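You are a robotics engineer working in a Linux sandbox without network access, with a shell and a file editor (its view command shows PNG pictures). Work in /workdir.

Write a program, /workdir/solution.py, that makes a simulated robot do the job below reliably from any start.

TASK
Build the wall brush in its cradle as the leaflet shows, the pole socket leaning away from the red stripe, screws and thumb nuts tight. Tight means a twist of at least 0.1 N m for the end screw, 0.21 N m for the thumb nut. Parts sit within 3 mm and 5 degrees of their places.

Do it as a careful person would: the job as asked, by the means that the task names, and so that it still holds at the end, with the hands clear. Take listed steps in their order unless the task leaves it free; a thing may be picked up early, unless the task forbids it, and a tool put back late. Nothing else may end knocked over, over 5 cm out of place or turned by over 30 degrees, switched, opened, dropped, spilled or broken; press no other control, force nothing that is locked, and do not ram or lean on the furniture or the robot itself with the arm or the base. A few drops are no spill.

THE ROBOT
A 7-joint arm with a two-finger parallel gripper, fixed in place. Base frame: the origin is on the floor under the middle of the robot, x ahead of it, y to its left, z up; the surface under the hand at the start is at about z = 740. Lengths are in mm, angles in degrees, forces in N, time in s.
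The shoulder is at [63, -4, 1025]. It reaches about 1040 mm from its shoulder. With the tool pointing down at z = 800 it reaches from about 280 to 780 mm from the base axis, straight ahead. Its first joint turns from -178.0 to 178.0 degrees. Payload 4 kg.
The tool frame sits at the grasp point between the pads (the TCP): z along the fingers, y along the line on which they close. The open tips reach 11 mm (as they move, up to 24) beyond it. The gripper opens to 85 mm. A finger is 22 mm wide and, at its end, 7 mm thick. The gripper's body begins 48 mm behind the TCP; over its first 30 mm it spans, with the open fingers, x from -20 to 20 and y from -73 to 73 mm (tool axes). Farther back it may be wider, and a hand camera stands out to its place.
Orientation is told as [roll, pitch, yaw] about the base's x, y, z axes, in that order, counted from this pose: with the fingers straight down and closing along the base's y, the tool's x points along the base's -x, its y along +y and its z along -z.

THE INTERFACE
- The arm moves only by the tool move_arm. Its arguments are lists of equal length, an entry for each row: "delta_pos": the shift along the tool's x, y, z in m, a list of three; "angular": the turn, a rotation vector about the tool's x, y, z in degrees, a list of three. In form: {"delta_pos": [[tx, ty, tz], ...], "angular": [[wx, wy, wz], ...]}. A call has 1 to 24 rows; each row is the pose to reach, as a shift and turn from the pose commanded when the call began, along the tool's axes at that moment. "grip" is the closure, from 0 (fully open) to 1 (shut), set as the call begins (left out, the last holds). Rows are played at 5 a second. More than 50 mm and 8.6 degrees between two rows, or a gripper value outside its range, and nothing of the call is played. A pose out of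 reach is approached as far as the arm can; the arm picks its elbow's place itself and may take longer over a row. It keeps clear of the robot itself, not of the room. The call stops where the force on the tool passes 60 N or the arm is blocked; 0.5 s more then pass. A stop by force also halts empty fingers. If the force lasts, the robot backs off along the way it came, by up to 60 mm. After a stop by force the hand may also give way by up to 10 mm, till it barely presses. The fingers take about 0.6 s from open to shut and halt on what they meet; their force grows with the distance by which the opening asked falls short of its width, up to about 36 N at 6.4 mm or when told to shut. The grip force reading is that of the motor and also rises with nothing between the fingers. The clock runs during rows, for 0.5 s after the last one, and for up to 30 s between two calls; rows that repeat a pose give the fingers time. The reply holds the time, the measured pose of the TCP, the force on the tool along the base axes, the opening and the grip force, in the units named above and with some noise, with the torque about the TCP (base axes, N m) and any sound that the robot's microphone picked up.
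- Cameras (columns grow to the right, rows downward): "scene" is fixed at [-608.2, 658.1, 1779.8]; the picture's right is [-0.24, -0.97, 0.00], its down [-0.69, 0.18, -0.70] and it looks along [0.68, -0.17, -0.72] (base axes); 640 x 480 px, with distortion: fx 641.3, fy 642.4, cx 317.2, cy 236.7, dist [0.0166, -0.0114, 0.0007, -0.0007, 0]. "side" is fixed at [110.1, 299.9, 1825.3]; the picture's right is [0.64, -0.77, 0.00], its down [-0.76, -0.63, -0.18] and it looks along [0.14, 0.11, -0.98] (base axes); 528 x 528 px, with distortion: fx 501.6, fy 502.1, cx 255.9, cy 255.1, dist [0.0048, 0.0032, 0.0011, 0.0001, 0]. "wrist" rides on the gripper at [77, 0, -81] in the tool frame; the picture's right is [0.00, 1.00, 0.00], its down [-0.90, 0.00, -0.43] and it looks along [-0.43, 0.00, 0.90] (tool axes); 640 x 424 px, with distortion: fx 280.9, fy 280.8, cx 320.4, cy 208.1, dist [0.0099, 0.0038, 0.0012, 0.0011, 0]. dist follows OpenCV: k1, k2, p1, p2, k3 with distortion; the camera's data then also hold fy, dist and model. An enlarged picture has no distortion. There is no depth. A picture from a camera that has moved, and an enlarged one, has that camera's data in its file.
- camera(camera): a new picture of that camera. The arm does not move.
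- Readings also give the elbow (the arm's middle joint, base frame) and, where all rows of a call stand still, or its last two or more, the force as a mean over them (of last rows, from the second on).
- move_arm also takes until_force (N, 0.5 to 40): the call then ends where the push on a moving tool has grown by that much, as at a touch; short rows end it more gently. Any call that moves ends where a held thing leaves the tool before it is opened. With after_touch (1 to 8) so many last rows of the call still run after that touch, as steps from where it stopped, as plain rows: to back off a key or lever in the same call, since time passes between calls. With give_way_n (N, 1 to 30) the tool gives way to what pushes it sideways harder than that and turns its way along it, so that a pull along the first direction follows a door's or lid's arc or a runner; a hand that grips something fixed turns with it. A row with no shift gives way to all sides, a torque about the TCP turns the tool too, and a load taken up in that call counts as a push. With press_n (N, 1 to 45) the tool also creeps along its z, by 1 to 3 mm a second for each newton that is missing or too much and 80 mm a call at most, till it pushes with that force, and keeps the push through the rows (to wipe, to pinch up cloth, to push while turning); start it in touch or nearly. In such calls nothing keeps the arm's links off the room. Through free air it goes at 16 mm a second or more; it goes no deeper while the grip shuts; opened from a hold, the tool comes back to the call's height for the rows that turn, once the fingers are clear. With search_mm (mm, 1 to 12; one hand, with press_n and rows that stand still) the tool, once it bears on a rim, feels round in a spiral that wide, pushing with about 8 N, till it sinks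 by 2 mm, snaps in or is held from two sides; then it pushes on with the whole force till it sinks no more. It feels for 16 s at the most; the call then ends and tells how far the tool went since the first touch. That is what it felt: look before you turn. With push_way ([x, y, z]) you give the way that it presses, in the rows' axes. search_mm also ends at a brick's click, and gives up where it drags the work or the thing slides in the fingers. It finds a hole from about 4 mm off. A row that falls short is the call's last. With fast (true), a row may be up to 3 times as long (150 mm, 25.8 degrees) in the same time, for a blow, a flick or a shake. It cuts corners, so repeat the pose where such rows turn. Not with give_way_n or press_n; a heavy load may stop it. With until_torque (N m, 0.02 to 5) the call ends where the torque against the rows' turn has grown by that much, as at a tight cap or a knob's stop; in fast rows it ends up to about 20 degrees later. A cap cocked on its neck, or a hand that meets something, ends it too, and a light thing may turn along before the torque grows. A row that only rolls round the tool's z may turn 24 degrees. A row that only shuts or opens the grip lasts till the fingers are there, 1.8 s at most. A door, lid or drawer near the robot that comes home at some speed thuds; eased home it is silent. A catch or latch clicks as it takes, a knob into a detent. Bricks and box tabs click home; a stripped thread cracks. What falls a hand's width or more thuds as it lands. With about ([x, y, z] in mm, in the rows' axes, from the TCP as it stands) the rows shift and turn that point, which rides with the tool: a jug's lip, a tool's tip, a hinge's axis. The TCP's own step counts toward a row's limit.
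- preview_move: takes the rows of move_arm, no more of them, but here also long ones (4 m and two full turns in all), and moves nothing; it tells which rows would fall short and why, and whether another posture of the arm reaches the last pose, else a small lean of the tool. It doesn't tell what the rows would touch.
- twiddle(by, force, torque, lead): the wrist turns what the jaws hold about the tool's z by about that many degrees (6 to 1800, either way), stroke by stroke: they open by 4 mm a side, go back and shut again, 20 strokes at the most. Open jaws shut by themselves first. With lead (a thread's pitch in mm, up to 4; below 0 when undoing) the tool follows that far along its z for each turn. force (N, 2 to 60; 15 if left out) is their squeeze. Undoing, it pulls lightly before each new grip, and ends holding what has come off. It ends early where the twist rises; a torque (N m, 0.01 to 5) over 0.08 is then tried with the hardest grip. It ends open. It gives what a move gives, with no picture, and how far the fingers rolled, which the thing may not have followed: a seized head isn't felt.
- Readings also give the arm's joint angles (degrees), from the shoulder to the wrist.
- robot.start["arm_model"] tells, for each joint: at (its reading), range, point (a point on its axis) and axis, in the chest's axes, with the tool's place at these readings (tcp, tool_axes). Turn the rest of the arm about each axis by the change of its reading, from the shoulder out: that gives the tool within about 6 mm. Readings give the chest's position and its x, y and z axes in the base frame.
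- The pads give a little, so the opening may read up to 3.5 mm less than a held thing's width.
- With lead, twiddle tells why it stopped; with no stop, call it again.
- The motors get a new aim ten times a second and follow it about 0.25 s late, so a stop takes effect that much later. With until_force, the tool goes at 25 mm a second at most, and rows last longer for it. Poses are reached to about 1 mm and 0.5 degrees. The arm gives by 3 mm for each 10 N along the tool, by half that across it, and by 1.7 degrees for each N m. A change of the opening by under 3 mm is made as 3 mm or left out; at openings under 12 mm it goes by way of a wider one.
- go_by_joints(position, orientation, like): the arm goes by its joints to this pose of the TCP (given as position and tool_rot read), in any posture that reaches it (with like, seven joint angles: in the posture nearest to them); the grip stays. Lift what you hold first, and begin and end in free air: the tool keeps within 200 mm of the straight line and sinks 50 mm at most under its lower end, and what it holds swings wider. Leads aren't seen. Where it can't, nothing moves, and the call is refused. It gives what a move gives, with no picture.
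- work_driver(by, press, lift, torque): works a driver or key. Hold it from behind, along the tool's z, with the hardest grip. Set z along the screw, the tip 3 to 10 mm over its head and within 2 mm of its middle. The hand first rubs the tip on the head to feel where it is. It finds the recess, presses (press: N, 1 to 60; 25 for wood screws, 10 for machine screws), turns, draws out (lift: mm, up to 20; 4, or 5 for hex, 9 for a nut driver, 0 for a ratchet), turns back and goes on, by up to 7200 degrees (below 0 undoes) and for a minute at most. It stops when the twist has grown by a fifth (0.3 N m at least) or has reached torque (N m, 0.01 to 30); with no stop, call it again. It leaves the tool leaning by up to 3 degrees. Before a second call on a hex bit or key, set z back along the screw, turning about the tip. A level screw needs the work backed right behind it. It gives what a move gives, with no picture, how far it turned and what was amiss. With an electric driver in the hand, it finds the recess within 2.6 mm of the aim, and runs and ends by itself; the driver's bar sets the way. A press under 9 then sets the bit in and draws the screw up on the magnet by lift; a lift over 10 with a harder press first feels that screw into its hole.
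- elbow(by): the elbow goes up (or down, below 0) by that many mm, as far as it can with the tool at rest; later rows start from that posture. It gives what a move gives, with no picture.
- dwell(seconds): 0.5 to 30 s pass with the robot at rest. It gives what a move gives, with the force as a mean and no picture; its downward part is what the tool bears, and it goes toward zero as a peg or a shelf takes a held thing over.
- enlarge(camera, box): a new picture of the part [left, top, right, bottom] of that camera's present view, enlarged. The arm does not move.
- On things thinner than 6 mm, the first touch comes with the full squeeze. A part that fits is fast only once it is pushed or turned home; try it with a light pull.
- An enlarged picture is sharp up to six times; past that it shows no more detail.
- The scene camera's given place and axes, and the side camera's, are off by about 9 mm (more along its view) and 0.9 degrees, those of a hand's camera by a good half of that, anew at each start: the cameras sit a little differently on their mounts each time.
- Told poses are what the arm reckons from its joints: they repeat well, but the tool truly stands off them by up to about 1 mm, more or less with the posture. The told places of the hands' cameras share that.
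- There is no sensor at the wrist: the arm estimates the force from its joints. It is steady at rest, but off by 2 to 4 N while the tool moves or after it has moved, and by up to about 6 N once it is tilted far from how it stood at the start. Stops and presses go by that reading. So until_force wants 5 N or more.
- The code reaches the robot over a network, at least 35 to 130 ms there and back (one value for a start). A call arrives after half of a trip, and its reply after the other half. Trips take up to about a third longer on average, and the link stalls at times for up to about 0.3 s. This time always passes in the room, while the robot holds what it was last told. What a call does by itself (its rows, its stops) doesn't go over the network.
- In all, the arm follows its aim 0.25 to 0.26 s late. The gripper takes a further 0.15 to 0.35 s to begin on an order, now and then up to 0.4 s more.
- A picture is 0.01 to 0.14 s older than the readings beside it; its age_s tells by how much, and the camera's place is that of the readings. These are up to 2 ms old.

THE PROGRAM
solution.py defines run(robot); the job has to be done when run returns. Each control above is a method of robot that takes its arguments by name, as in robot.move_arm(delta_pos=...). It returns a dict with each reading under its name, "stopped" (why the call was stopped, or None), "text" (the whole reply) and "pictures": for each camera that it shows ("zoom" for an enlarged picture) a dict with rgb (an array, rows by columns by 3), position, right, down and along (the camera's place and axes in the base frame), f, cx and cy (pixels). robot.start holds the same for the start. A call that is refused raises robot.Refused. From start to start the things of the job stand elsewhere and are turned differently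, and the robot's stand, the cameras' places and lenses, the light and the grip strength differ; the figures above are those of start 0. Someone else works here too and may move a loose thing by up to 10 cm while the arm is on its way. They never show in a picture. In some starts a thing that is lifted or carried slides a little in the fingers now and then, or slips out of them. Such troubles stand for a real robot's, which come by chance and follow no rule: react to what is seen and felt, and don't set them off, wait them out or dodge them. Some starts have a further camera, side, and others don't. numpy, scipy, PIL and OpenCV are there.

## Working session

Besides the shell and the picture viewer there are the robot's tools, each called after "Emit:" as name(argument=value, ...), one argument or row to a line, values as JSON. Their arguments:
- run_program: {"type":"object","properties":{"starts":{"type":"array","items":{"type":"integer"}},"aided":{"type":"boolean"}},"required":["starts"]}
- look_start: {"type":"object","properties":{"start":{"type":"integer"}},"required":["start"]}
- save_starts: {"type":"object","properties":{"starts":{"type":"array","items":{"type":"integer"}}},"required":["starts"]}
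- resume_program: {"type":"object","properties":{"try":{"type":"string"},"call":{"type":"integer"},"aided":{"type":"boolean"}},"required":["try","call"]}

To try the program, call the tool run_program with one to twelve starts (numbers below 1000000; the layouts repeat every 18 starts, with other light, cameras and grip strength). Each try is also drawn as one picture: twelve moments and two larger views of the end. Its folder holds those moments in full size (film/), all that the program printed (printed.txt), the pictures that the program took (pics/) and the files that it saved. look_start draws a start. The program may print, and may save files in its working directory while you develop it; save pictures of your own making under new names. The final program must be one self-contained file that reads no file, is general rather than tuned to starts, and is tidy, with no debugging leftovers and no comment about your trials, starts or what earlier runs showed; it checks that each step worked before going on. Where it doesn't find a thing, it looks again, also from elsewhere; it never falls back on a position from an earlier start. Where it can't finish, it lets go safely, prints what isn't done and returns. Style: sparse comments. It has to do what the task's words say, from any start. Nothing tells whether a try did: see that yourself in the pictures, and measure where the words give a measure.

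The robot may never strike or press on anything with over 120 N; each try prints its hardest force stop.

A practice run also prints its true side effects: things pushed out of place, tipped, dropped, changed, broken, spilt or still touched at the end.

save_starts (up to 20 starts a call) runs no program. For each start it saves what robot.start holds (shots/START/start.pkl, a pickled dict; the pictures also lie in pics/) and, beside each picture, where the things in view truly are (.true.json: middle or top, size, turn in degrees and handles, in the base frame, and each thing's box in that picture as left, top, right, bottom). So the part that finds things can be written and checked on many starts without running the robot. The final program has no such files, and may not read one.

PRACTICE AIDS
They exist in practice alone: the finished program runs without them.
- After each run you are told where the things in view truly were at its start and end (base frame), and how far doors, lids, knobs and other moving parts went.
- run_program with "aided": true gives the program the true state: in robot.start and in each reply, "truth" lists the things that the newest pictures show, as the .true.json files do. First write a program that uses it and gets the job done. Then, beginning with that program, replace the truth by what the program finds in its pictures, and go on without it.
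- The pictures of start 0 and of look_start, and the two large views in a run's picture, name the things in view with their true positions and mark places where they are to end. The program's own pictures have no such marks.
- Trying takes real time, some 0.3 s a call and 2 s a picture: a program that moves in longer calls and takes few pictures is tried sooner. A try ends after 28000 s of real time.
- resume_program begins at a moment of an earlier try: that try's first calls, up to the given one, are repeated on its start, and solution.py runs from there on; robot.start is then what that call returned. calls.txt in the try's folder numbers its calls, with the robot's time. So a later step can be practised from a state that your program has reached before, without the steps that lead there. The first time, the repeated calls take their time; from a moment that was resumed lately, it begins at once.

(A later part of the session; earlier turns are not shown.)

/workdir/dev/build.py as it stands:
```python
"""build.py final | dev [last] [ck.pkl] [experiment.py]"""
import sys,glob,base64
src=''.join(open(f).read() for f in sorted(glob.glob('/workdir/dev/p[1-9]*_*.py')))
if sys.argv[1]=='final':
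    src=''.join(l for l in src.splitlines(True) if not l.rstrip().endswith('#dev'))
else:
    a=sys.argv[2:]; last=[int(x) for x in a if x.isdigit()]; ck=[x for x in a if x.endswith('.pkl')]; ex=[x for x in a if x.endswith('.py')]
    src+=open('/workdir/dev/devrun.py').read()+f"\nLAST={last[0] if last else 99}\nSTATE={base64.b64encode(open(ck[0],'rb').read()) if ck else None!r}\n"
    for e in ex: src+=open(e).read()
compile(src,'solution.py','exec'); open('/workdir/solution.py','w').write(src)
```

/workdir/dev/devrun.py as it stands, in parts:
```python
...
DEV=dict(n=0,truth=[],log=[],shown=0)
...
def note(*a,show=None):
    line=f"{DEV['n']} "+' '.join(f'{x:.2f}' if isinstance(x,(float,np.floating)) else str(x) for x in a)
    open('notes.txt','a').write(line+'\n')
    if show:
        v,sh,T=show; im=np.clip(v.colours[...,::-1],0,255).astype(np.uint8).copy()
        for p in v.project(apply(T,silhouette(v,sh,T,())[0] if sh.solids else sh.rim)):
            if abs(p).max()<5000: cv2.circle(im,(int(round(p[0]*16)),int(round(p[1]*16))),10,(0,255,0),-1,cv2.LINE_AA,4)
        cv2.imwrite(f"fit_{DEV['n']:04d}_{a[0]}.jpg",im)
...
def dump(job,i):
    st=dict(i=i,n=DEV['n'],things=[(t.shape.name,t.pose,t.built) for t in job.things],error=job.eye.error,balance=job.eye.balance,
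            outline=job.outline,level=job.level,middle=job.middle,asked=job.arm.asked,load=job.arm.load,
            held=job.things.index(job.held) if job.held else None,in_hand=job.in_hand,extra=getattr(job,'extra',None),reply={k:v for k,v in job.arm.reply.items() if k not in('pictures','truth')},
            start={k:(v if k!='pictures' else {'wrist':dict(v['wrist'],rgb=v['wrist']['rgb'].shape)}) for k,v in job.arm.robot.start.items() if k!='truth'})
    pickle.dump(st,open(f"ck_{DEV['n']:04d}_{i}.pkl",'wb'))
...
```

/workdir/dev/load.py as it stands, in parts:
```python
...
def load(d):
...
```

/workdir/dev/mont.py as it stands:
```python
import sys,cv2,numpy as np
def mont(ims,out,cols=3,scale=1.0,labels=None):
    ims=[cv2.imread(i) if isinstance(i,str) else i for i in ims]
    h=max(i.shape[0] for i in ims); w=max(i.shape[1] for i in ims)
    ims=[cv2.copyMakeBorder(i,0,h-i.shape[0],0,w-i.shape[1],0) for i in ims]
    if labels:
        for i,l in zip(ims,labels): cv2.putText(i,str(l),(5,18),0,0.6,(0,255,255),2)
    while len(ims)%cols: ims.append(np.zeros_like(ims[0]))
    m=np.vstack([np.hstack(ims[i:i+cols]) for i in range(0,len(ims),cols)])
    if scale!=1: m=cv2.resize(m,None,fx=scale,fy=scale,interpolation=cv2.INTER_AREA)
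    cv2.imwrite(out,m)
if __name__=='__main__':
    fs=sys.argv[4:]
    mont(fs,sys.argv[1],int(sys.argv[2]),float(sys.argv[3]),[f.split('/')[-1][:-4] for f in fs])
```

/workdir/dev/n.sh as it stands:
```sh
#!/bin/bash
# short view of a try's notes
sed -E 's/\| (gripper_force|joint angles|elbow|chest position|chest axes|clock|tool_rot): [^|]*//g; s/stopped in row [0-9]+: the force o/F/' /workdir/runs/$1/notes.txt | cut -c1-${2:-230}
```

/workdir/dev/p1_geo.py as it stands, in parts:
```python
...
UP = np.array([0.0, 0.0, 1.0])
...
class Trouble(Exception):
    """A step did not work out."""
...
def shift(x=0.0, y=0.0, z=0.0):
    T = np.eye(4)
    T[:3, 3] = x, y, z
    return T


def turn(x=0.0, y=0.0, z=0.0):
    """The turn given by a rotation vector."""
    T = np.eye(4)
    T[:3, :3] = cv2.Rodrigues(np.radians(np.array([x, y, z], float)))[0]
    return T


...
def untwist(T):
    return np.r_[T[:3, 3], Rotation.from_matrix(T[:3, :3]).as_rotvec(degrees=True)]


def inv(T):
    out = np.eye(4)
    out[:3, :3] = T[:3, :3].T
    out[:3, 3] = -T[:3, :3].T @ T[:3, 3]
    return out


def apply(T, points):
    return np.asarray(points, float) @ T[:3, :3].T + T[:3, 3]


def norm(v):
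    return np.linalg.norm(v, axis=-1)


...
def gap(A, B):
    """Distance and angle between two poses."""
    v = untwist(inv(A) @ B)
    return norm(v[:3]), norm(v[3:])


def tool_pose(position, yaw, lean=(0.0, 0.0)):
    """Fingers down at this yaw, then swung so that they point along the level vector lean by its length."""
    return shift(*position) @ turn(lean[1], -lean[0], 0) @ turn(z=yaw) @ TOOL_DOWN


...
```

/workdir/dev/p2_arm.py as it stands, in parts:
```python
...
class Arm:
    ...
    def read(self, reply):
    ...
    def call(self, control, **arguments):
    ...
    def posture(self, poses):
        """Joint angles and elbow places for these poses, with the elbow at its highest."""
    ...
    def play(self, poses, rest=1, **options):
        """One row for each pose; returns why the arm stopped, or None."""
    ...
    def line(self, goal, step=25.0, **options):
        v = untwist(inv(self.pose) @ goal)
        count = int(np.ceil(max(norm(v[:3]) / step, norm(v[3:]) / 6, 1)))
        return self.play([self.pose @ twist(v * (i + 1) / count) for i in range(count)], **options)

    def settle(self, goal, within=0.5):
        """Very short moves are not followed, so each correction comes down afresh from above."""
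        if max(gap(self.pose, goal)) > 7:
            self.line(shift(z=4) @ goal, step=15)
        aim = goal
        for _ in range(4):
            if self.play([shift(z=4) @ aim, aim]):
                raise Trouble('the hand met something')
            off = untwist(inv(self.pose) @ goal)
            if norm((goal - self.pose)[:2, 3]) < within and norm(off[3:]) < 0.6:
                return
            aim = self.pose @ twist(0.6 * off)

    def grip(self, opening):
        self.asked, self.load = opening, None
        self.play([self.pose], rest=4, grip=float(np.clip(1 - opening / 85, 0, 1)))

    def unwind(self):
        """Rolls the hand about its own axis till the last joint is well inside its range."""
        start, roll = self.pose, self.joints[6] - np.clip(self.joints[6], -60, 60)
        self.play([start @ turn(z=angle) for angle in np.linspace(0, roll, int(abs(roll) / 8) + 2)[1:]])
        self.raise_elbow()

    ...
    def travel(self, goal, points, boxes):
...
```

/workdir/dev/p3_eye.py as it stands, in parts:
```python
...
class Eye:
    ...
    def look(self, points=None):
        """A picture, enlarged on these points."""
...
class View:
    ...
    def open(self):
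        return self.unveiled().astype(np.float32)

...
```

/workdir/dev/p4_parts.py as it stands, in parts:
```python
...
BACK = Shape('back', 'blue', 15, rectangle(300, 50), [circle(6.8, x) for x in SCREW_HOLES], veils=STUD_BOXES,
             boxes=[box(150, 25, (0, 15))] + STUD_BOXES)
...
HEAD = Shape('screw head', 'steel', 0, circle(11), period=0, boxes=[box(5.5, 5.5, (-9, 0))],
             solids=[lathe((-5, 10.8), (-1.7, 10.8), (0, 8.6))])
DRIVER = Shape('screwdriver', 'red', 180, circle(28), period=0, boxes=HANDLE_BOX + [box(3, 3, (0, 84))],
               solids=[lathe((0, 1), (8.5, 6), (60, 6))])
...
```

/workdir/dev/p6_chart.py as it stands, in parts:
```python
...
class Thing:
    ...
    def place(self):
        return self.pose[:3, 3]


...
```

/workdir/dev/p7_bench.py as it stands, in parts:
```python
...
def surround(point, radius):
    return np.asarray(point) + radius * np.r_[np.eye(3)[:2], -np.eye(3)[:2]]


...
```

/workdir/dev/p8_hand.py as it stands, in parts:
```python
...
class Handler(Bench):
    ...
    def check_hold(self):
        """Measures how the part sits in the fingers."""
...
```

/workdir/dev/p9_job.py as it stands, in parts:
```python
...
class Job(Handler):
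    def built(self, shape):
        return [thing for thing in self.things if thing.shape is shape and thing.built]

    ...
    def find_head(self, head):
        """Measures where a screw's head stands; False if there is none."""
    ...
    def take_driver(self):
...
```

View /tmp/m.png

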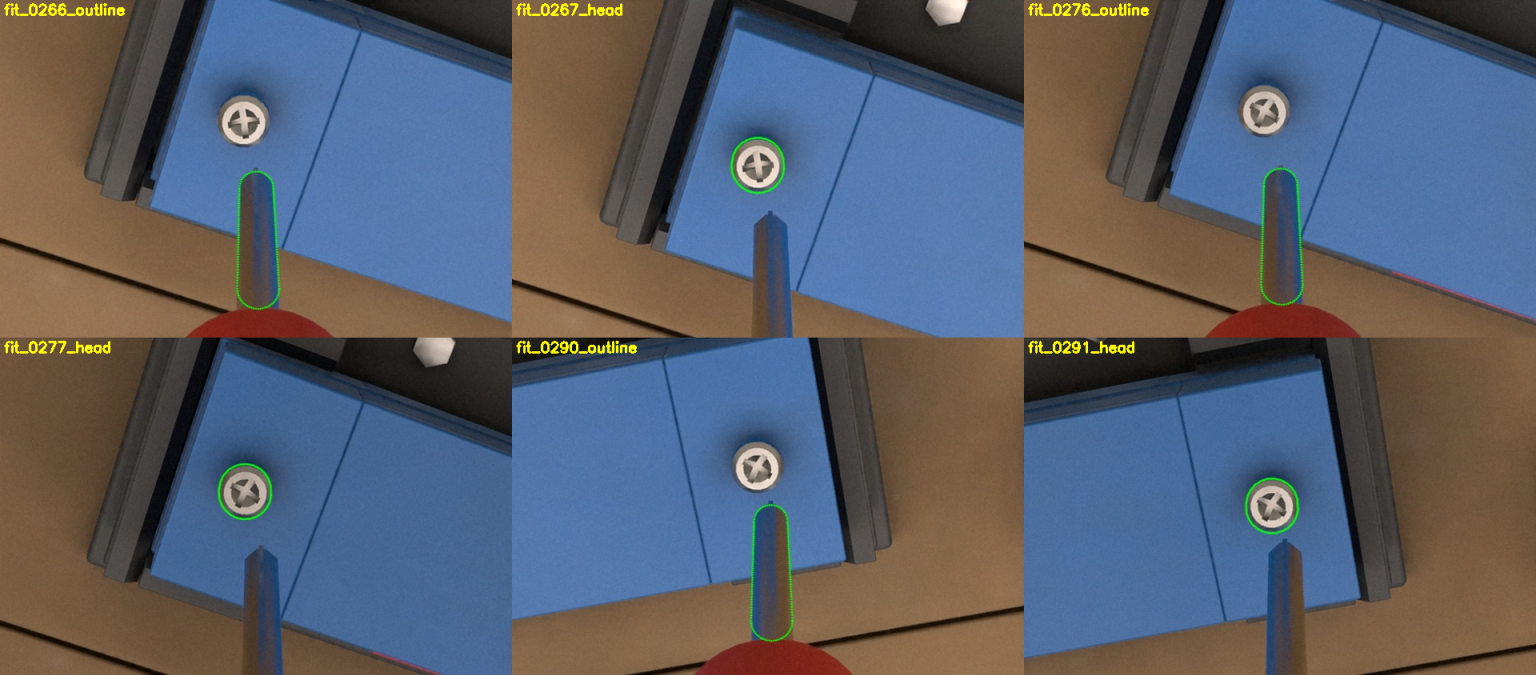

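```bash
cd /workdir; dev/n.sh 020_start27 300 | awk '/pick screwdriver/{f=1} f' | sed -E "s/\{'by': 3600, 'press': 10, 'lift': 4, 'torque': 0.25\}//; s/contact_force[^|]*\|//; s/gripper_width[^|]*\|//" | cut -c1-220 | sed -n 12,60p; tail -30 runs/020_start27/printed.txt | cut -c1-300; python3 -c "
import json
for t in json.load(open('/workdir/shots/1/pics/000_scene.true.json')) if False else []: pass
import glob
f=glob.glob('/workdir/shots/1/**/*true.json',recursive=True); print(f)
for g in f:
  d=json.load(open(g)); d=d if isinstance(d,list) else d.get('things',d)
  for t in d:
    if 'driver' in t['name'] or 'screw' in t['name']: print(t)
"
```

```text
330 outline screwdriver 0.71 [ 0.3  0.2  0.   0.2 -0.2  0. ] [true [-2.7 -2.4  1.5] y0 t2]
331 head 0.75 [ 1.2 -1.1  0.   0.   0.   0. ]
334 work_driver  clock: 766.3 | position: [335.3, 528.3, 971.3] |  moment: [0.24, -0.03, -0.1] |  turned: 321.0
335 work_driver  clock: 831.9 | position: [336.9, 526.8, 970.7] |  moment: [0.12, -0.14, 0.11] |  turned: 331.0
336 work_driver  clock: 887.0 | position: [334.0, 525.7, 970.6] |  moment: [0.09, -0.09, -0.12] |  turned: 728.0
337 work_driver  clock: 940.4 | position: [336.0, 526.4, 970.0] |  moment: [-0.05, -0.07, 0.14] |  turned: 322.0
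338 work_driver  clock: 996.0 | position: [335.6, 527.4, 968.5] |  moment: [0.07, -0.2, 0.19] |  turned: 605.0
339 work_driver  clock: 1074.0 | position: [336.6, 526.4, 967.8] |  moment: [0.17, -0.13, 0.09] |  turned: 785.0
339 driven None 1.02 [0.17, -0.13, 0.09]
342 TROUBLE tightening the screw at -136 the screw did not come tight
345 outline screwdriver 0.72 [-1.2 -0.2 -0.  -0.3 -1.1  0. ] [true [-0.9 -0.2  6.5] y0 t2]
346 head 0.73 [0.5 1.3 0.  0.  0.  0. ]
349 work_driver  clock: 1158.5 | position: [335.5, 526.8, 966.1] |  moment: [0.01, -0.2, 0.08] |  turned: 211.0
350 work_driver  clock: 1225.1 | position: [336.3, 528.0, 966.0] |  moment: [-0.08, 0.06, -0.01] |  turned: 856.0
351 work_driver  clock: 1271.5 | position: [336.3, 527.4, 964.4] |  moment: [-0.01, -0.11, 0.03] |  turned: 343.0
352 work_driver  clock: 1317.7 | position: [335.9, 526.4, 963.6] |  moment: [0.03, -0.05, 0.03] |  turned: 483.0
353 work_driver  clock: 1365.9 | position: [336.4, 526.4, 963.5] |  moment: [-0.02, -0.11, -0.05] |  turned: 414.0
354 work_driver  clock: 1397.2 | position: [337.0, 527.1, 963.0] |  moment: [-0.12, -0.17, 0.08] |  turned: 283.0 | stopped: it turns freely and follows no thread
354 driven it turns freely and follows no thread -3.82 [-0.12, -0.17, 0.08]
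360 outline screwdriver 0.70 [-1.6  0.  -0.1 -0.2 -0.6  0. ] [true [-0.1  2.2 10.6] y-0 t1]
361 head 0.74 [ 0.2  0.  -0.   0.   0.   0. ]
365 work_driver  clock: 1443.2 | position: [338.3, 531.5, 961.8] |  moment: [0.22, -0.06, 0.09] |  turned: 413.0 | stopped: it turns freely and follows no thread
365 driven it turns freely and follows no thread -4.98 [0.22, -0.06, 0.09]
370 outline screwdriver 0.71 [ 0.1  0.  -0.1 -0.  -0.3  0. ] [true [-0.1  2.3  9.7] y-0 t0]
371 head 0.75 [-0.6 -1.5 -0.   0.   0.   0. ]
376 work_driver  clock: 1493.2 | position: [337.8, 531.0, 962.3] |  moment: [0.08, -0.21, 0.11] |  turned: 403.0 | stopped: it turns freely and follows no thread
376 driven it turns freely and follows no thread -4.57 [0.08, -0.21, 0.11]
378 TROUBLE tightening the screw at -136 the screw did not come tight
382 outline screwdriver 0.72 [ 0.3  0.2  0.   0.2 -0.2  0. ] [true [-0.1  3.2  9.7] y-0 t0]
383 head 0.77 [ 0.9 -0.2 -0.1  0.   0.   0. ]
388 work_driver  clock: 1545.1 | position: [338.3, 529.5, 961.6] |  moment: [0.13, -0.17, 0.0] |  turned: 371.0 | stopped: it turns freely and follows no thread
388 driven it turns freely and follows no thread -5.16 [0.13, -0.17, 0.0]
394 outline screwdriver 0.71 [ 0.2  0.  -0.   0.  -0.1  0. ] [true [-0.3  2.8 10.2] y-0 t0]
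395 head 0.77 [-0.2 -0.  -0.   0.   0.   0. ]
398 work_driver  clock: 1615.1 | position: [334.9, 525.8, 962.9] |  moment: [-0.13, -0.09, -0.08] |  turned: 220.0
399 work_driver  clock: 1673.3 | position: [338.4, 532.6, 961.3] |  moment: [0.13, 0.03, 0.08] |  turned: 776.0
400 work_driver  clock: 1706.9 | position: [341.8, 534.5, 962.1] |  moment: [0.01, -0.01, -0.09] |  turned: 605.0 | stopped: it turns freely and follows no thread
400 driven it turns freely and follows no thread -4.81 [0.01, -0.01, -0.09]
405 outline screwdriver 0.70 [-0.2 -0.1  0.  -0.2 -0.  -0. ] [true [ 0.2  3.3 10.8] y0 t0]
406 head 0.74 [-1.3 -0.   0.   0.   0.   0. ]
411 work_driver  clock: 1753.0 | position: [336.4, 533.2, 961.9] |  moment: [-0.13, 0.06, -0.03] |  turned: 433.0 | stopped: it turns freely and follows no thread
411 driven it turns freely and follows no thread -4.96 [-0.13, 0.06, -0.03]
413 TROUBLE tightening the screw at -136 the screw did not come tight
417 outline screwdriver 0.72 [ 0.4  0.1  0.   0.1 -0.3 -0. ] [true [ 0.6  2.7 10.1] y-0 t0]
418 head 0.77 [ 1.1 -0.1 -0.1  0.   0.   0. ]
422 work_driver  clock: 1825.1 | position: [334.9, 527.5, 962.9] |  moment: [-0.14, -0.07, -0.05] |  turned: 211.0
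423 work_driver  clock: 1887.7 | position: [337.6, 526.5, 960.8] |  mean force: [0.02, -0.78, -1.55] | moment: [0.19, -0.26, -0.05] |  turned: 251.0 | stopped: the bit has found no recess
423 driven the bit has found no recess -6.11 [0.19, -0.26, -0.05]
429 outline screwdriver 0.71 [ 0.2 -0.1  0.1 -0.1 -0.  -0. ] [true [ 0.6  2.8 10.3] y-0 t1]
tightening the screw at -136: the screw did not come tight
tightening the screw at -136: the screw did not come tight
tightening the screw at -136: the screw did not come tight
tightening the screw at -136: the screw did not come tight
tightening the screw at -136: the screw did not come tight
FAILED tightening the screw at -136 the screw did not come tight
['/workdir/shots/1/pics/000_wrist.true.json', '/workdir/shots/1/pics/000_side.true.json', '/workdir/shots/1/pics/000_scene.true.json']
{'name': 'end screw', 'centre': [310.0, 396.0, 744.0], 'size': [11.0, 11.0, 26.0], 'yaw': 17.0, 'tilt': 82, 'foot_top_z': [736.0, 752.0], 'box': [534, 12, 556, 24]}
{'name': 'end screw', 'centre': [393.0, 315.0, 744.0], 'size': [11.0, 11.0, 26.0], 'yaw': -27.0, 'tilt': 82, 'foot_top_z': [737.0, 751.0], 'box': [462, 78, 478, 97]}
{'name': 'cross screwdriver', 'centre': [591.0, 46.0, 841.0], 'size': [32.0, 28.0, 190.0], 'yaw': 26.0, 'tilt': 1, 'foot_top_z': [746.0, 936.0], 'box': [266, 225, 295, 288]}
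{'name': 'screw block', 'centre': [552.0, 198.0, 749.0], 'size': [80.0, 36.0, 18.0], 'yaw': -45.0, 'tilt': 0, 'foot_top_z': [740.0, 758.0], 'box': [356, 166, 406, 213]}
{'name': 'end screw', 'centre': [310.0, 396.0, 744.0], 'size': [11.0, 11.0, 26.0], 'yaw': 17.0, 'tilt': 82, 'foot_top_z': [736.0, 752.0], 'box': [214, 284, 226, 288]}
{'name': 'end screw', 'centre': [393.0, 315.0, 744.0], 'size': [11.0, 11.0, 26.0], 'yaw': -27.0, 'tilt': 82, 'foot_top_z': [737.0, 751.0], 'box': [249, 243, 257, 254]}
{'name': 'cross screwdriver', 'centre': [591.0, 46.0, 841.0], 'size': [32.0, 28.0, 190.0], 'yaw': 26.0, 'tilt': 1, 'foot_top_z': [746.0, 936.0], 'box': [361, 115, 384, 152]}
{'name': 'screw block', 'centre': [552.0, 198.0, 749.0], 'size': [80.0, 36.0, 18.0], 'yaw': -45.0, 'tilt': 0, 'foot_top_z': [740.0, 758.0], 'box': [282, 165, 315, 199]}
{'name': 'end screw', 'centre': [310.0, 396.0, 744.0], 'size': [11.0, 11.0, 26.0], 'yaw': 17.0, 'tilt': 82, 'foot_top_z': [736.0, 752.0], 'box': [298, 270, 311, 277]}
{'name': 'end screw', 'centre': [393.0, 315.0, 744.0], 'size': [11.0, 11.0, 26.0], 'yaw': -27.0, 'tilt': 82, 'foot_top_z': [737.0, 751.0], 'box': [320, 236, 325, 245]}
{'name': 'cross screwdriver', 'centre': [591.0, 46.0, 841.0], 'size': [32.0, 28.0, 190.0], 'yaw': 26.0, 'tilt': 1, 'foot_top_z': [746.0, 936.0], 'box': [383, 97, 397, 148]}
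{'name': 'screw block', 'centre': [552.0, 198.0, 749.0], 'size': [80.0, 36.0, 18.0], 'yaw': -45.0, 'tilt': 0, 'foot_top_z': [740.0, 758.0], 'box': [325, 177, 350, 203]}
```

```bash
cd /workdir; ls runs/020_start19/pics | sed -n '1,12p'; ls runs/020_start19/pics | wc -l; grep -n "" runs/020_start19/calls.txt | sed -n 255,272p | cut -c1-200; ls runs/020_start19/film
```

```text
000_scene.json
000_scene.png
000_side.json
000_side.png
000_wrist.json
000_wrist.png
005_zoom.json
005_zoom.png
007_zoom.json
007_zoom.png
011_zoom.json
011_zoom.png
208
255:255 435.4 s move_arm
256:256 438.9 s move_arm
257:257 441.9 s move_arm
258:258 442.1 s enlarge
259:259 443.1 s move_arm
260:260 446.5 s move_arm
261:261 448.6 s move_arm
262:262 452.1 s move_arm
263:263 452.2 s enlarge
264:264 456.1 s move_arm
265:265 458.7 s move_arm
266:266 458.8 s enlarge
267:267 459.4 s enlarge
268:268 461.0 s move_arm
269:269 462.2 s move_arm
270:270 519.8 s work_driver
271:271 521.6 s move_arm
272:272 524.8 s move_arm
00_0s.png
01_38s.png
02_83s.png
03_122s.png
04_176s.png
05_245s.png
06_345s.png
07_520s.png
08_854s.png
09_1004s.png
10_1178s.png
11_1311s.png
```

```bash
cd /workdir; python3 - <<'E'
import re
p='dev/p2_arm.py'; s=open(p).read()
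old=s[s.index("    def settle(self"):s.index("    def grip(self")]
new='''    def settle(self, goal, within=0.5, point=(0, 0, 0)):
        """Brings this point of the tool to its place; very short moves are not followed, so each starts from above."""
        if max(gap(self.pose, goal)) > 7:
            self.line(shift(z=4) @ goal, step=15)
        aim = goal
        for count in range(10):
            if self.play([shift(z=4) @ aim, aim]):
                raise Trouble('the hand met something')
            off, askew = apply(goal, point) - apply(self.pose, point), untwist(inv(self.pose) @ goal)[3:]
            if norm(off[:2]) < within * max(count / 4, 1) and norm(askew) < 0.7:
                return
            aim = shift(*0.7 * off) @ self.pose @ shift(*point) @ turn(*0.6 * askew) @ shift(*np.negative(point))

'''
s=s.replace(old,new); open(p,'w').write(s)
E
cat > dev/e5.py <<'E'
def tru(name):
    return [(t['centre'],t['yaw'],t['tilt']) for t in DEV['truth'] if t['name']==name]
def shot(job,tag,head):
    arm=job.arm
    pose=arm.pose@job.in_hand
    v=job.eye.look(np.r_[surround(pose[:3,3],22),surround(apply(pose,[0,0,115]),20)])
    note('whole',tag,untwist(job.in_hand),tru('cross screwdriver'),tru('end screw'),show=(v,DRIVER,pose))
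    pickle.dump((v.tool,arm.pose,job.in_hand,head.pose,arm.opening),open(f"w_{DEV['n']}.pkl",'wb'))
def experiment(job):
    arm=job.arm
    job.take_driver()
    for head in job.built(HEAD):
      for k in range(8):
        def over(h):
            tip=job.in_hand[:3,3]
            poses=[tool_pose(head.place+UP*h,y)@shift(*-tip) for y in range(0,360,10)]
            return poses[np.abs(arm.posture(poses)[0][:,6]-60).argmin()]
        job.travel(over(22))
        shot(job,'far',head)
        job.check_hold(); job.find_head(head)
        arm.settle(over(5),0.5,job.in_hand[:3,3])
        note('tip off',(arm.pose@job.in_hand)[:3,3]-head.place, job.in_hand[:3,3])
        shot(job,'near',head)
        r=arm.call('work_driver',by=500,press=10,lift=4,torque=0.25)
        note('after',(arm.pose@job.in_hand)[:3,3]-head.place, r['text'].replace('\n',' | ')[-200:])
        shot(job,'after',head)
        tip=(arm.pose@job.in_hand)[2,3]-job.built(BACK)[0].place[2]-15
        arm.line(shift(z=20)@arm.pose,step=6); arm.unwind()
        if r['stopped'] and 'twist' in r['stopped']: break
        if not r['stopped']: head.pose[2,3]-=r['turned']/360
E
python3 dev/build.py dev runs/020_start19/ck_0254_10.pkl dev/e5.py
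```

```text
(no output)
```

Emit:
resume_program(
  try="020_start19",
  call=254,
  aided=true,
)

```text
start 19: the program ran to its end; ended at 948 s after 121 calls; force stops 0; side effects: wb tools pz is still touched; picture: runs/021_start19/film.png
truly, at the start (base frame, mm): brush frame middle [284.0, 291.0, 758.0], turned -50.0 degrees; vinyl bristle block middle [32.0, 610.0, 764.0], turned 39.0 degrees; concrete bristle block middle [124.0, 563.0, 764.0], turned 98.0 degrees; grout bristle block middle [190.0, 618.0, 764.0], turned -47.0 degrees; concrete bristle block middle [291.0, 627.0, 764.0], turned -8.0 degrees; vinyl bristle block middle [180.0, 494.0, 764.0], turned 112.0 degrees; brush back middle [476.0, 505.0, 758.0], turned -50.0 degrees; pole socket middle [693.0, 365.0, 788.0], turned -84.0 degrees; end screw middle [310.0, 396.0, 744.0], turned 17.0 degrees; thumb nut middle [489.0, 127.0, 749.0], turned 70.0 degrees; end screw middle [393.0, 315.0, 744.0], turned -27.0 degrees; thumb nut middle [612.0, 267.0, 749.0], turned -104.0 degrees; cross screwdriver middle [591.0, 46.0, 841.0], turned 26.0 degrees; screw block middle [552.0, 198.0, 749.0], turned -45.0 degrees; tool block middle [592.0, 47.0, 775.0], turned 26.0 degrees; frame rest middle [284.0, 291.0, 746.0], turned -50.0 degrees
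truly, at the end (base frame, mm): brush frame middle [399.0, 398.0, 786.0], turned 135.0 degrees; vinyl bristle block middle [467.0, 330.0, 778.0], turned -45.0 degrees; concrete bristle block middle [433.0, 364.0, 778.0], turned -45.0 degrees; grout bristle block middle [399.0, 398.0, 778.0], turned -45.0 degrees; concrete bristle block middle [365.0, 432.0, 778.0], turned -45.0 degrees; vinyl bristle block middle [332.0, 466.0, 778.0], turned -45.0 degrees; brush back middle [399.0, 397.0, 810.0], turned 135.0 degrees; pole socket middle [693.0, 365.0, 788.0], turned -84.0 degrees; end screw middle [496.0, 302.0, 798.0], turned -103.0 degrees; thumb nut middle [489.0, 127.0, 749.0], turned 70.0 degrees; end screw middle [303.0, 495.0, 798.0], turned 125.0 degrees; thumb nut middle [612.0, 267.0, 749.0], turned -104.0 degrees; cross screwdriver middle [496.0, 303.0, 923.0], turned -12.0 degrees; screw block middle [552.0, 198.0, 749.0], turned -45.0 degrees; frame rest middle [284.0, 291.0, 746.0], turned -50.0 degrees; tool block middle [592.0, 47.0, 775.0], turned 26.0 degrees
```

```bash
cd /workdir; dev/n.sh 021_start19 330 | grep -v "^[0-9]* work_driver" | sed -E 's/clock.*turned/turned/; s/after (\[[^]]*\]).*(turned: [^|]*)(.*)/after \1 \2 \3/' | cut -c1-250; ls runs/021_start19/*whole*
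```

```text
258 sight tool block 0.84 [-0.1  0.  -0.   0.  -0.   0.1] [true [ 0.7  2.1 -0. ] y-0 t0]
261 pick screwdriver 26.90 41.50 [-0.5 -1.  -0.3] [-0.1 -0.5 -0.2  0.3  0.1  0. ]
263 outline screwdriver 0.59 [ 0.7  1.4 -0.   0.   0.7 -0. ] [true [-1.9  0.9  0.2] y-0 t1]
266 whole far [   0.5   -1.4  160.2 -180.    -0.    -1.3] [([305.0, 493.0, 933.0], 120.0, 1)] [([496.0, 302.0, 803.0], -84.0, 0), ([303.0, 494.0, 803.0], 162.0, 0)]
267 outline screwdriver 0.70 [-0.3 -0.1 -0.1  0.   0.7  0. ] [true [ 2.4 -1.4  0.3] y0 t1]
268 head 0.83 [ 0.9 -0.1 -0.   0.   0.   0. ]
270 tip off [-0.2 -0.1  5.1] [  0.3  -1.3 160.3]
271 whole near [   0.3   -1.3  160.3 -179.9   -0.    -2.4] [([305.0, 492.0, 916.0], 120.0, 1)] [([496.0, 302.0, 803.0], -84.0, 0), ([303.0, 494.0, 803.0], 162.0, 0)]
272 after [ 9.   3.4 -8.8] turned: 111.0  | stopped: the bit has found no recess
273 whole after [   0.3   -1.3  160.3 -179.9   -0.    -2.4] [([313.0, 497.0, 902.0], -96.0, 2)] [([495.0, 302.0, 803.0], -84.0, 0), ([303.0, 495.0, 803.0], -24.0, 0)]
281 whole far [   0.3   -1.3  160.3 -179.9   -0.    -2.4] [([305.0, 493.0, 933.0], 120.0, 1)] [([495.0, 302.0, 803.0], -84.0, 0), ([303.0, 495.0, 803.0], -24.0, 0)]
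282 outline screwdriver 0.72 [ 0.  -0.1 -0.  -0.1  0.1  0. ] [true [ 2.6 -1.   0.1] y0 t1]
283 head 0.83 [-0.5  0.  -0.   0.   0.   0. ]
289 tip off [-0.2  0.4  5.2] [  0.3  -1.2 160.3]
290 whole near [  0.3  -1.2 160.3 179.9  -0.    2.6] [([305.0, 493.0, 916.0], 120.0, 1)] [([495.0, 302.0, 803.0], -84.0, 0), ([303.0, 495.0, 803.0], -24.0, 0)]
291 after [-1.3  0.5 -3. ] turned: 499.0 
292 whole after [  0.3  -1.2 160.3 179.9  -0.    2.6] [([303.0, 493.0, 908.0], 92.0, 0)] [([496.0, 302.0, 803.0], -84.0, 0), ([303.0, 494.0, 802.0], 175.0, 0)]
297 whole far [  0.3  -1.2 160.3 179.9  -0.    2.6] [([304.0, 492.0, 932.0], 120.0, 1)] [([496.0, 302.0, 803.0], -84.0, 0), ([303.0, 494.0, 802.0], 175.0, 0)]
298 outline screwdriver 0.73 [ 0.  -0.1 -0.  -0.1 -0.  -0. ] [true [ 1.7 -1.5  0.1] y-0 t1]
299 head 0.82 [ 0.4  0.1 -0.   0.   0.   0. ]
302 tip off [0.3 0.3 4.7] [  0.3  -1.1 160.4]
303 whole near [  0.3  -1.1 160.4 179.9  -0.    2.5] [([305.0, 493.0, 914.0], 120.0, 0)] [([496.0, 302.0, 803.0], -84.0, 0), ([303.0, 494.0, 802.0], 175.0, 0)]
304 after [-1.2  1.  -4. ] turned: 499.0 
305 whole after [  0.3  -1.1 160.4 179.9  -0.    2.5] [([304.0, 493.0, 906.0], 118.0, 1)] [([496.0, 302.0, 803.0], -84.0, 0), ([303.0, 494.0, 800.0], 24.0, 0)]
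310 whole far [  0.3  -1.1 160.4 179.9  -0.    2.5] [([305.0, 492.0, 930.0], 120.0, 1)] [([496.0, 302.0, 803.0], -84.0, 0), ([303.0, 494.0, 800.0], 24.0, 0)]
311 outline screwdriver 0.72 [ 0.1 -0.  -0.1 -0.   0.  -0. ] [true [ 1.9 -1.6 -0. ] y0 t1]
312 head 0.79 [ 0.1  0.  -0.   0.   0.   0. ]
315 tip off [-0.2 -0.3  5.3] [  0.3  -1.1 160.5]
316 whole near [  0.3  -1.1 160.5 179.9  -0.    2.6] [([304.0, 492.0, 913.0], 120.0, 0)] [([496.0, 302.0, 803.0], -84.0, 0), ([303.0, 494.0, 800.0], 24.0, 0)]
317 after [ 0.2  3.5 -4.9] turned: 342.0  | stopped: the twist has grown
318 whole after [  0.3  -1.1 160.5 179.9  -0.    2.6] [([303.0, 495.0, 903.0], -58.0, 0)] [([496.0, 302.0, 803.0], -84.0, 0), ([303.0, 495.0, 798.0], 125.0, 0)]
325 whole far [  0.3  -1.1 160.5 179.9  -0.    2.6] [([497.0, 300.0, 933.0], 90.0, 1)] [([496.0, 302.0, 803.0], -84.0, 0), ([303.0, 495.0, 798.0], 125.0, 0)]
326 outline screwdriver 0.65 [ 0.3  0.   0.   0.1 -0.2 -0. ] [true [ 0.4 -1.5 -0. ] y-0 t1]
327 head 0.84 [ 1.3 -0.8 -0.   0.   0.   0. ]
329 tip off [-0.3  0.4  5. ] [  0.6  -1.2 160.5]
330 whole near [   0.6   -1.2  160.5 -180.     0.    -2.3] [([497.0, 299.0, 916.0], 90.0, 1)] [([496.0, 302.0, 803.0], -84.0, 0), ([303.0, 495.0, 798.0], 125.0, 0)]
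331 after [ 0.8  2.4 -3.4] turned: 499.0 
332 whole after [   0.6   -1.2  160.5 -180.     0.    -2.3] [([495.0, 303.0, 907.0], -134.0, 1)] [([496.0, 302.0, 802.0], -49.0, 0), ([303.0, 495.0, 798.0], 125.0, 0)]
340 whole far [   0.6   -1.2  160.5 -180.     0.    -2.3] [([497.0, 299.0, 932.0], 90.0, 1)] [([496.0, 302.0, 802.0], -49.0, 0), ([303.0, 495.0, 798.0], 125.0, 0)]
341 outline screwdriver 0.64 [-0.2  0.1 -0.1  0.1  0.2 -0. ] [true [ 0.4 -1.6  0.2] y-0 t1]
342 head 0.82 [-0.2  0.1 -0.   0.   0.   0. ]
344 tip off [0.1 0.2 5. ] [  0.4  -1.2 160.5]
345 whole near [   0.4   -1.2  160.5 -179.9   -0.    -2.7] [([497.0, 300.0, 915.0], 90.0, 1)] [([496.0, 302.0, 802.0], -49.0, 0), ([303.0, 495.0, 798.0], 125.0, 0)]
346 after [-2.1  2.  -3.3] turned: 499.0 
347 whole after [   0.4   -1.2  160.5 -179.9   -0.    -2.7] [([495.0, 301.0, 906.0], 55.0, 0)] [([496.0, 302.0, 800.0], 138.0, 0), ([303.0, 495.0, 798.0], 125.0, 0)]
352 whole far [   0.4   -1.2  160.5 -179.9   -0.    -2.7] [([496.0, 300.0, 930.0], 90.0, 0)] [([496.0, 302.0, 800.0], 138.0, 0), ([303.0, 495.0, 798.0], 125.0, 0)]
353 outline screwdriver 0.65 [ 0.2 -0.  -0.   0.  -0.1 -0. ] [true [ 0.3 -2.1  0. ] y-0 t0]
354 head 0.81 [-0.2 -0.2 -0.   0.   0.   0. ]
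356 tip off [-0.2  0.   5. ] [  0.6  -1.2 160.6]
357 whole near [   0.6   -1.2  160.6 -179.9   -0.    -2.4] [([496.0, 299.0, 913.0], 90.0, 0)] [([496.0, 302.0, 800.0], 138.0, 0), ([303.0, 495.0, 798.0], 125.0, 0)]
358 after [-1.8  1.7 -3. ] turned: 499.0 
359 whole after [   0.6   -1.2  160.6 -179.9   -0.    -2.4] [([494.0, 302.0, 905.0], 102.0, 0)] [([496.0, 302.0, 799.0], 7.0, 0), ([303.0, 495.0, 798.0], 125.0, 0)]
364 whole far [   0.6   -1.2  160.6 -179.9   -0.    -2.4] [([496.0, 298.0, 929.0], 90.0, 1)] [([496.0, 302.0, 799.0], 7.0, 0), ([303.0, 495.0, 798.0], 125.0, 0)]
365 outline screwdriver 0.63 [-0.2  0.   0.  -0.   0.1  0. ] [true [-0.  -2.2  0.5] y0 t1]
366 head 0.80 [ 0.2  0.2 -0.   0.   0.   0. ]
369 tip off [0.3 0.3 5.7] [  0.4  -1.2 160.6]
370 whole near [   0.4   -1.2  160.6 -179.9   -0.    -2.5] [([497.0, 299.0, 912.0], 90.0, 1)] [([496.0, 302.0, 799.0], 7.0, 0), ([303.0, 495.0, 798.0], 125.0, 0)]
371 after [ 1.4  2.9 -3.6] turned: 145.0  | stopped: the twist has grown
372 whole after [   0.4   -1.2  160.6 -179.9   -0.    -2.5] [([495.0, 302.0, 903.0], -106.0, 0)] [([496.0, 302.0, 798.0], -103.0, 0), ([303.0, 495.0, 798.0], 125.0, 0)]
runs/021_start19/fit_0266_whole.jpg
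runs/021_start19/fit_0271_whole.jpg
runs/021_start19/fit_0273_whole.jpg
runs/021_start19/fit_0281_whole.jpg
runs/021_start19/fit_0290_whole.jpg
runs/021_start19/fit_0292_whole.jpg
runs/021_start19/fit_0297_whole.jpg
runs/021_start19/fit_0303_whole.jpg
runs/021_start19/fit_0305_whole.jpg
runs/021_start19/fit_0310_whole.jpg
runs/021_start19/fit_0316_whole.jpg
runs/021_start19/fit_0318_whole.jpg
runs/021_start19/fit_0325_whole.jpg
runs/021_start19/fit_0330_whole.jpg
runs/021_start19/fit_0332_whole.jpg
runs/021_start19/fit_0340_whole.jpg
runs/021_start19/fit_0345_whole.jpg
runs/021_start19/fit_0347_whole.jpg
runs/021_start19/fit_0352_whole.jpg
runs/021_start19/fit_0357_whole.jpg
runs/021_start19/fit_0359_whole.jpg
runs/021_start19/fit_0364_whole.jpg
runs/021_start19/fit_0370_whole.jpg
runs/021_start19/fit_0372_whole.jpg
```

```bash
cd /workdir; R=runs/021_start19; python3 dev/mont.py /tmp/m.png 3 0.8 $R/fit_0266_whole.jpg $R/fit_0271_whole.jpg $R/fit_0273_whole.jpg $R/fit_0290_whole.jpg $R/fit_0292_whole.jpg $R/fit_0318_whole.jpg; ls $R/pics | tail -150 | head -40 | tr '\n' ' '
```

```text
295_zoom.json 295_zoom.png 299_zoom.json 299_zoom.png 304_zoom.json 304_zoom.png 308_zoom.json 308_zoom.png 309_zoom.json 309_zoom.png 310_zoom.json 310_zoom.png 313_zoom.json 313_zoom.png 316_zoom.json 316_zoom.png 324_zoom.json 324_zoom.png 325_zoom.json 325_zoom.png 326_zoom.json 326_zoom.png 333_zoom.json 333_zoom.png 336_zoom.json 336_zoom.png 341_zoom.json 341_zoom.png 342_zoom.json 342_zoom.png 343_zoom.json 343_zoom.png 347_zoom.json 347_zoom.png 350_zoom.json 350_zoom.png 355_zoom.json 355_zoom.png 356_zoom.json 356_zoom.png 
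```

View /tmp/m.png

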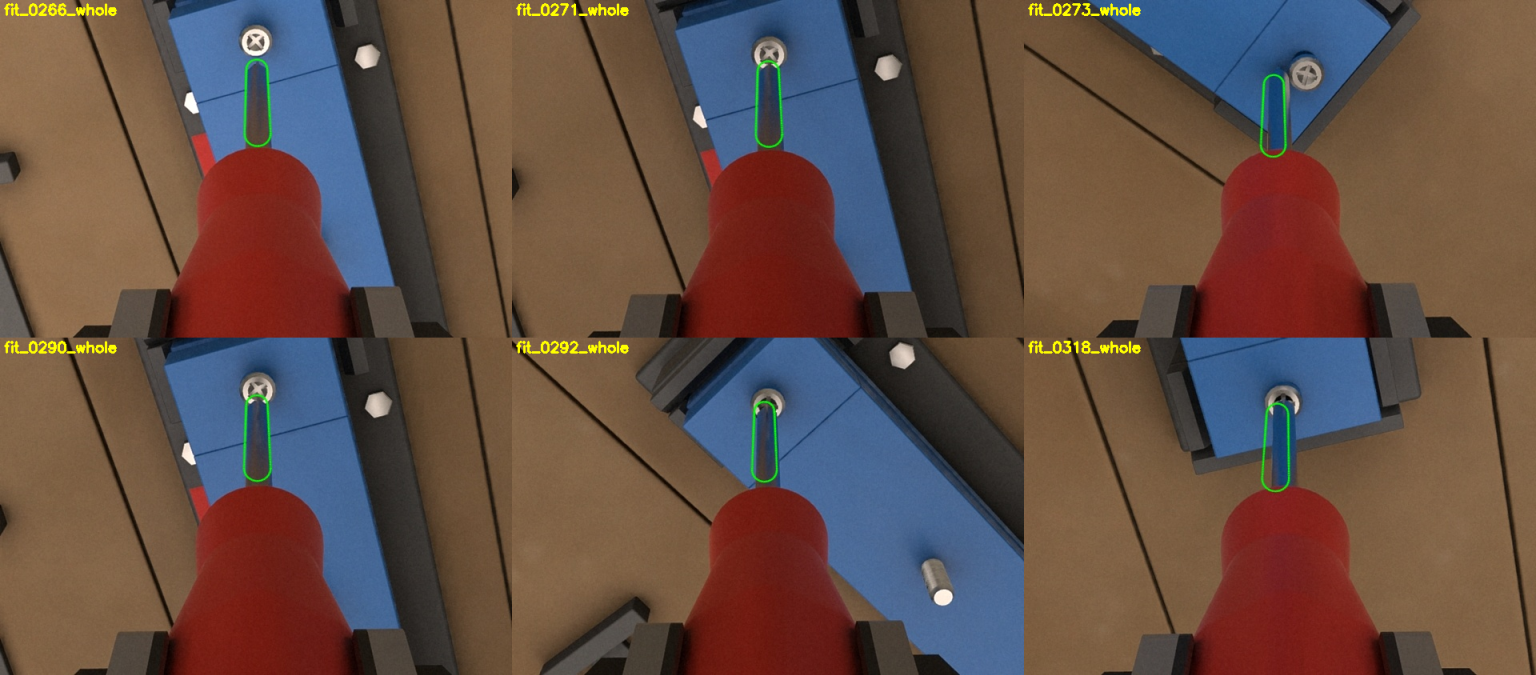

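```bash
cd /workdir; R=runs/021_start19; grep -n enlarge $R/calls.txt | sed -n '/^26[0-9]/p;/^27[0-9]/p' | head; python3 - <<'E'
import cv2,glob,json,numpy as np
R='/workdir/runs/021_start19'
fs=sorted(glob.glob(R+'/pics/*_zoom.png')); 
out=[]
for n in ('0267_outline','0268_head','0271_whole','0292_whole'):
    a=cv2.imread(f'{R}/fit_{n}.jpg').astype(float)
    sc=[]
    for f in fs:
        b=cv2.imread(f)
        if b.shape!=a.shape: sc.append(-1); continue
        x=cv2.resize(a,(64,42)).ravel(); y=cv2.resize(b,(64,42)).astype(float).ravel(); sc.append(np.corrcoef(x,y)[0,1])
    f=fs[int(np.argmax(sc))]; m=json.load(open(f[:-4]+'.json')); print(n,f,max(sc),m['f'])
    b=cv2.imread(f); c={'0267_outline':(320,200),'0268_head':(320,240),'0271_whole':(320,75),'0292_whole':(316,85)}[n]; h=70 if 'whole' not in n else 45
    out.append(cv2.resize(b[c[1]-h:c[1]+h,c[0]-h:c[0]+h],(420,420),interpolation=cv2.INTER_CUBIC))
cv2.imwrite('/tmp/m.png',np.hstack(out))
E
```

```text
263:263 451.5 s enlarge
266:266 458.5 s enlarge
267:267 458.6 s enlarge
268:268 459.2 s enlarge
271:271 461.9 s enlarge
273:273 505.1 s enlarge
0267_outline /workdir/runs/021_start19/pics/309_zoom.png 0.9916193196692449 1680.5
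0268_head /workdir/runs/021_start19/pics/310_zoom.png 0.9916786031073288 1670.6
0271_whole /workdir/runs/021_start19/pics/313_zoom.png 0.9836368563390867 1069.1
0292_whole /workdir/runs/021_start19/pics/336_zoom.png 0.9932629866441511 1005.4
```

View /tmp/m.png

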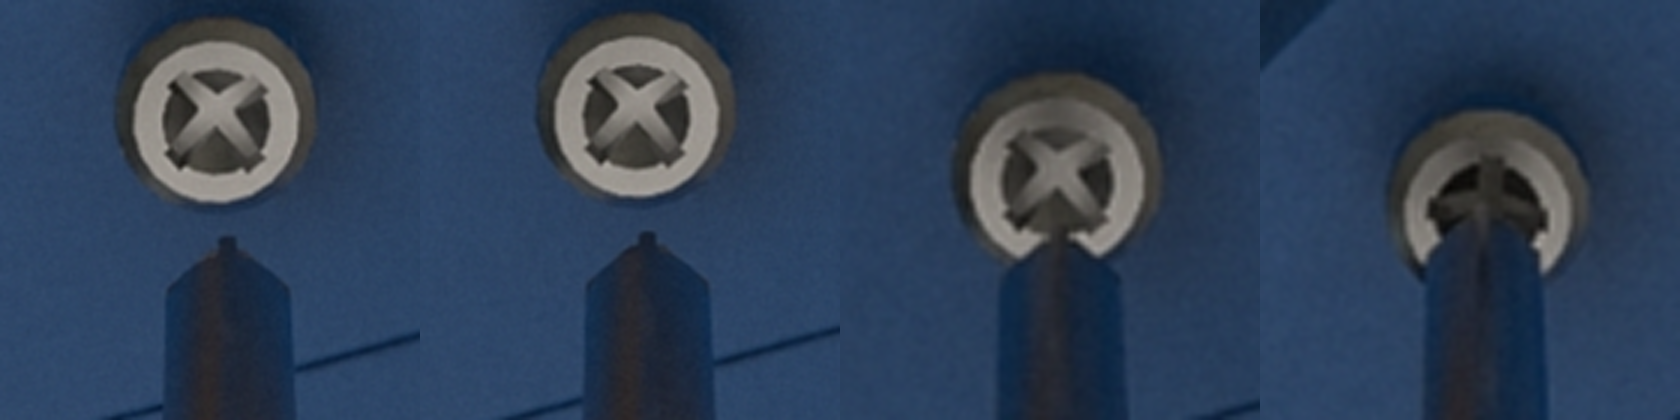

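```bash
cd /workdir; ls runs | tr '\n' ' '; python3 - <<'E'
import glob,json
for f in sorted(glob.glob('/workdir/runs/01[2-9]*/pics/*_zoom.json')):
    m=json.load(open(f))
    if m['position'][2]>1500: print(f,m['position'],m['f'])
E
cat dev/ex3.py | head -40; cat dev/e3.py dev/e4.py | head -70
```

```text
002_start0 003_start1 004_start1 005_start22 005_start30 006_start36 006_start4 006_start43 006_start53 007_start0 008_start0 008_start17 008_start4 009_start0 009_start17 009_start4 010_start0 010_start17 010_start4 010_start8 011_start17 012_start17 013_start17 014_start17 015_start17 016_start17 017_start17 018_start17 019_start17 020_start19 020_start20 020_start21 020_start23 020_start24 020_start25 020_start26 020_start27 021_start19 
import pickle
def run(robot):
    arm=Arm(robot); eye=Eye(arm)
    pic=robot.start['pictures']['scene']; rgb=pic['rgb'].astype(float)
    rows,cols=np.nonzero((rgb[...,2]>1.5*rgb[...,0])&(rgb[...,2]>50))
    cam=camera_pose(pic); rays=np.c_[(cols-pic['cx'])/pic['f'],(rows-pic['cy'])/pic['f'],np.ones(len(rows))]@cam[:3,:3].T
    P=cam[:3,3]+rays*((755-cam[2,3])/rays[:,2])[:,None]-arm.shoulder
    P=P[norm(P[:,:2])<950]; az0=bearing(np.median(P,0)); print('az',az0,len(P))
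    log=[]
    def shot(tag,pts=None):
        v=eye.look(pts); log.append(dict(tag=tag,pic=arm.reply['pictures']['zoom'],w=arm.opening,q=arm.joints,truth=arm.reply.get('truth')))
    azs=az0+np.linspace(-57,57,7)
    if bearing(arm.pose[:3,3]-arm.shoulder)>az0: azs=azs[::-1]
    arm.line(shift(z=max(1090-arm.pose[2,3],1))@arm.pose); arm.raise_elbow(); print(arm.joints)
    arm.mend_posture(); print(arm.joints,arm.reply['clock'])
    for az in azs:
        T=tool_pose([*(arm.shoulder[:2]+polar(540,az)),1080],az-90)
        arm.travel(T,hand_points(85),[box(2000,2000,(0,1020))]); print(gap(arm.pose,T),arm.joints)
        shot('survey',apply(T,[[160,-350,340],[160,350,340],[-200,0,340]]))
    pickle.dump(dict(log=log,start=robot.start),open('log.pkl','wb'))

def experiment(job):
    arm=job.arm; eye=job.eye; back=job.built(BACK)[0]
    h=back.pose@shift(-136,0,24)
    if gap(h,arm.pose@job.in_hand)[0]>50: h=back.pose@shift(136,0,24)
    for k in range(6):
        if k==0: arm.line(shift(z=6)@arm.pose); arm.line(arm.pose@turn(z=arm.joints[6]-90)); 
        if k==0:
            now=arm.pose@job.in_hand; arm.settle(job.tool_for(shift(*h[:3,3]+UP*6)@turn(z=heading(now))))
        note('before',untwist(inv(h)@arm.pose@job.in_hand),arm.joints)
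        r=arm.call('work_driver',by=3600,press=10,lift=4,torque=0.25)
        note('tip',untwist(inv(h)@arm.pose@job.in_hand),arm.joints,arm.force,arm.opening,r['stopped'])
        eye.look(surround(h[:3,3],20)); note('after',err(DRIVER,arm.pose@job.in_hand),err(SCREW,h@shift(z=-30)@inv(SCREW_AXIS)))
        if r['stopped']: break
    dump(job,99)

def experiment(job):
    arm=job.arm; eye=job.eye; back=job.built(BACK)[0]
    stud=back.pose@shift(-54,0,35)
    P=shift(z=-2)@arm.pose@turn(z=-8); arm.line(P); tot=600
    def stroke(tq):
        r=arm.call('twiddle',by=75,force=15,torque=tq,lead=1.25)
        note('end',tq,untwist(inv(P)@arm.pose),arm.opening,r['stopped'])
        a=untwist(inv(P)@arm.pose)[5]
        arm.play([P@turn(z=b) for b in np.linspace(a,0,5)[1:]]); return r
    for k in range(50):
        r=stroke(0.35); tot+=r['fingers rolled']
        if r['stopped']: break
    note('total',tot)
    eye.look(surround(stud[:3,3],35)); note('nut',[t for t in DEV['truth'] if t['name']=='thumb nut'])
    dump(job,92)
    for tq in (0.35,0.35,0.5,0.7,0.9,1.2,1.6): stroke(tq)
    eye.look(surround(stud[:3,3],35)); note('nut',[t for t in DEV['truth'] if t['name']=='thumb nut'])
```

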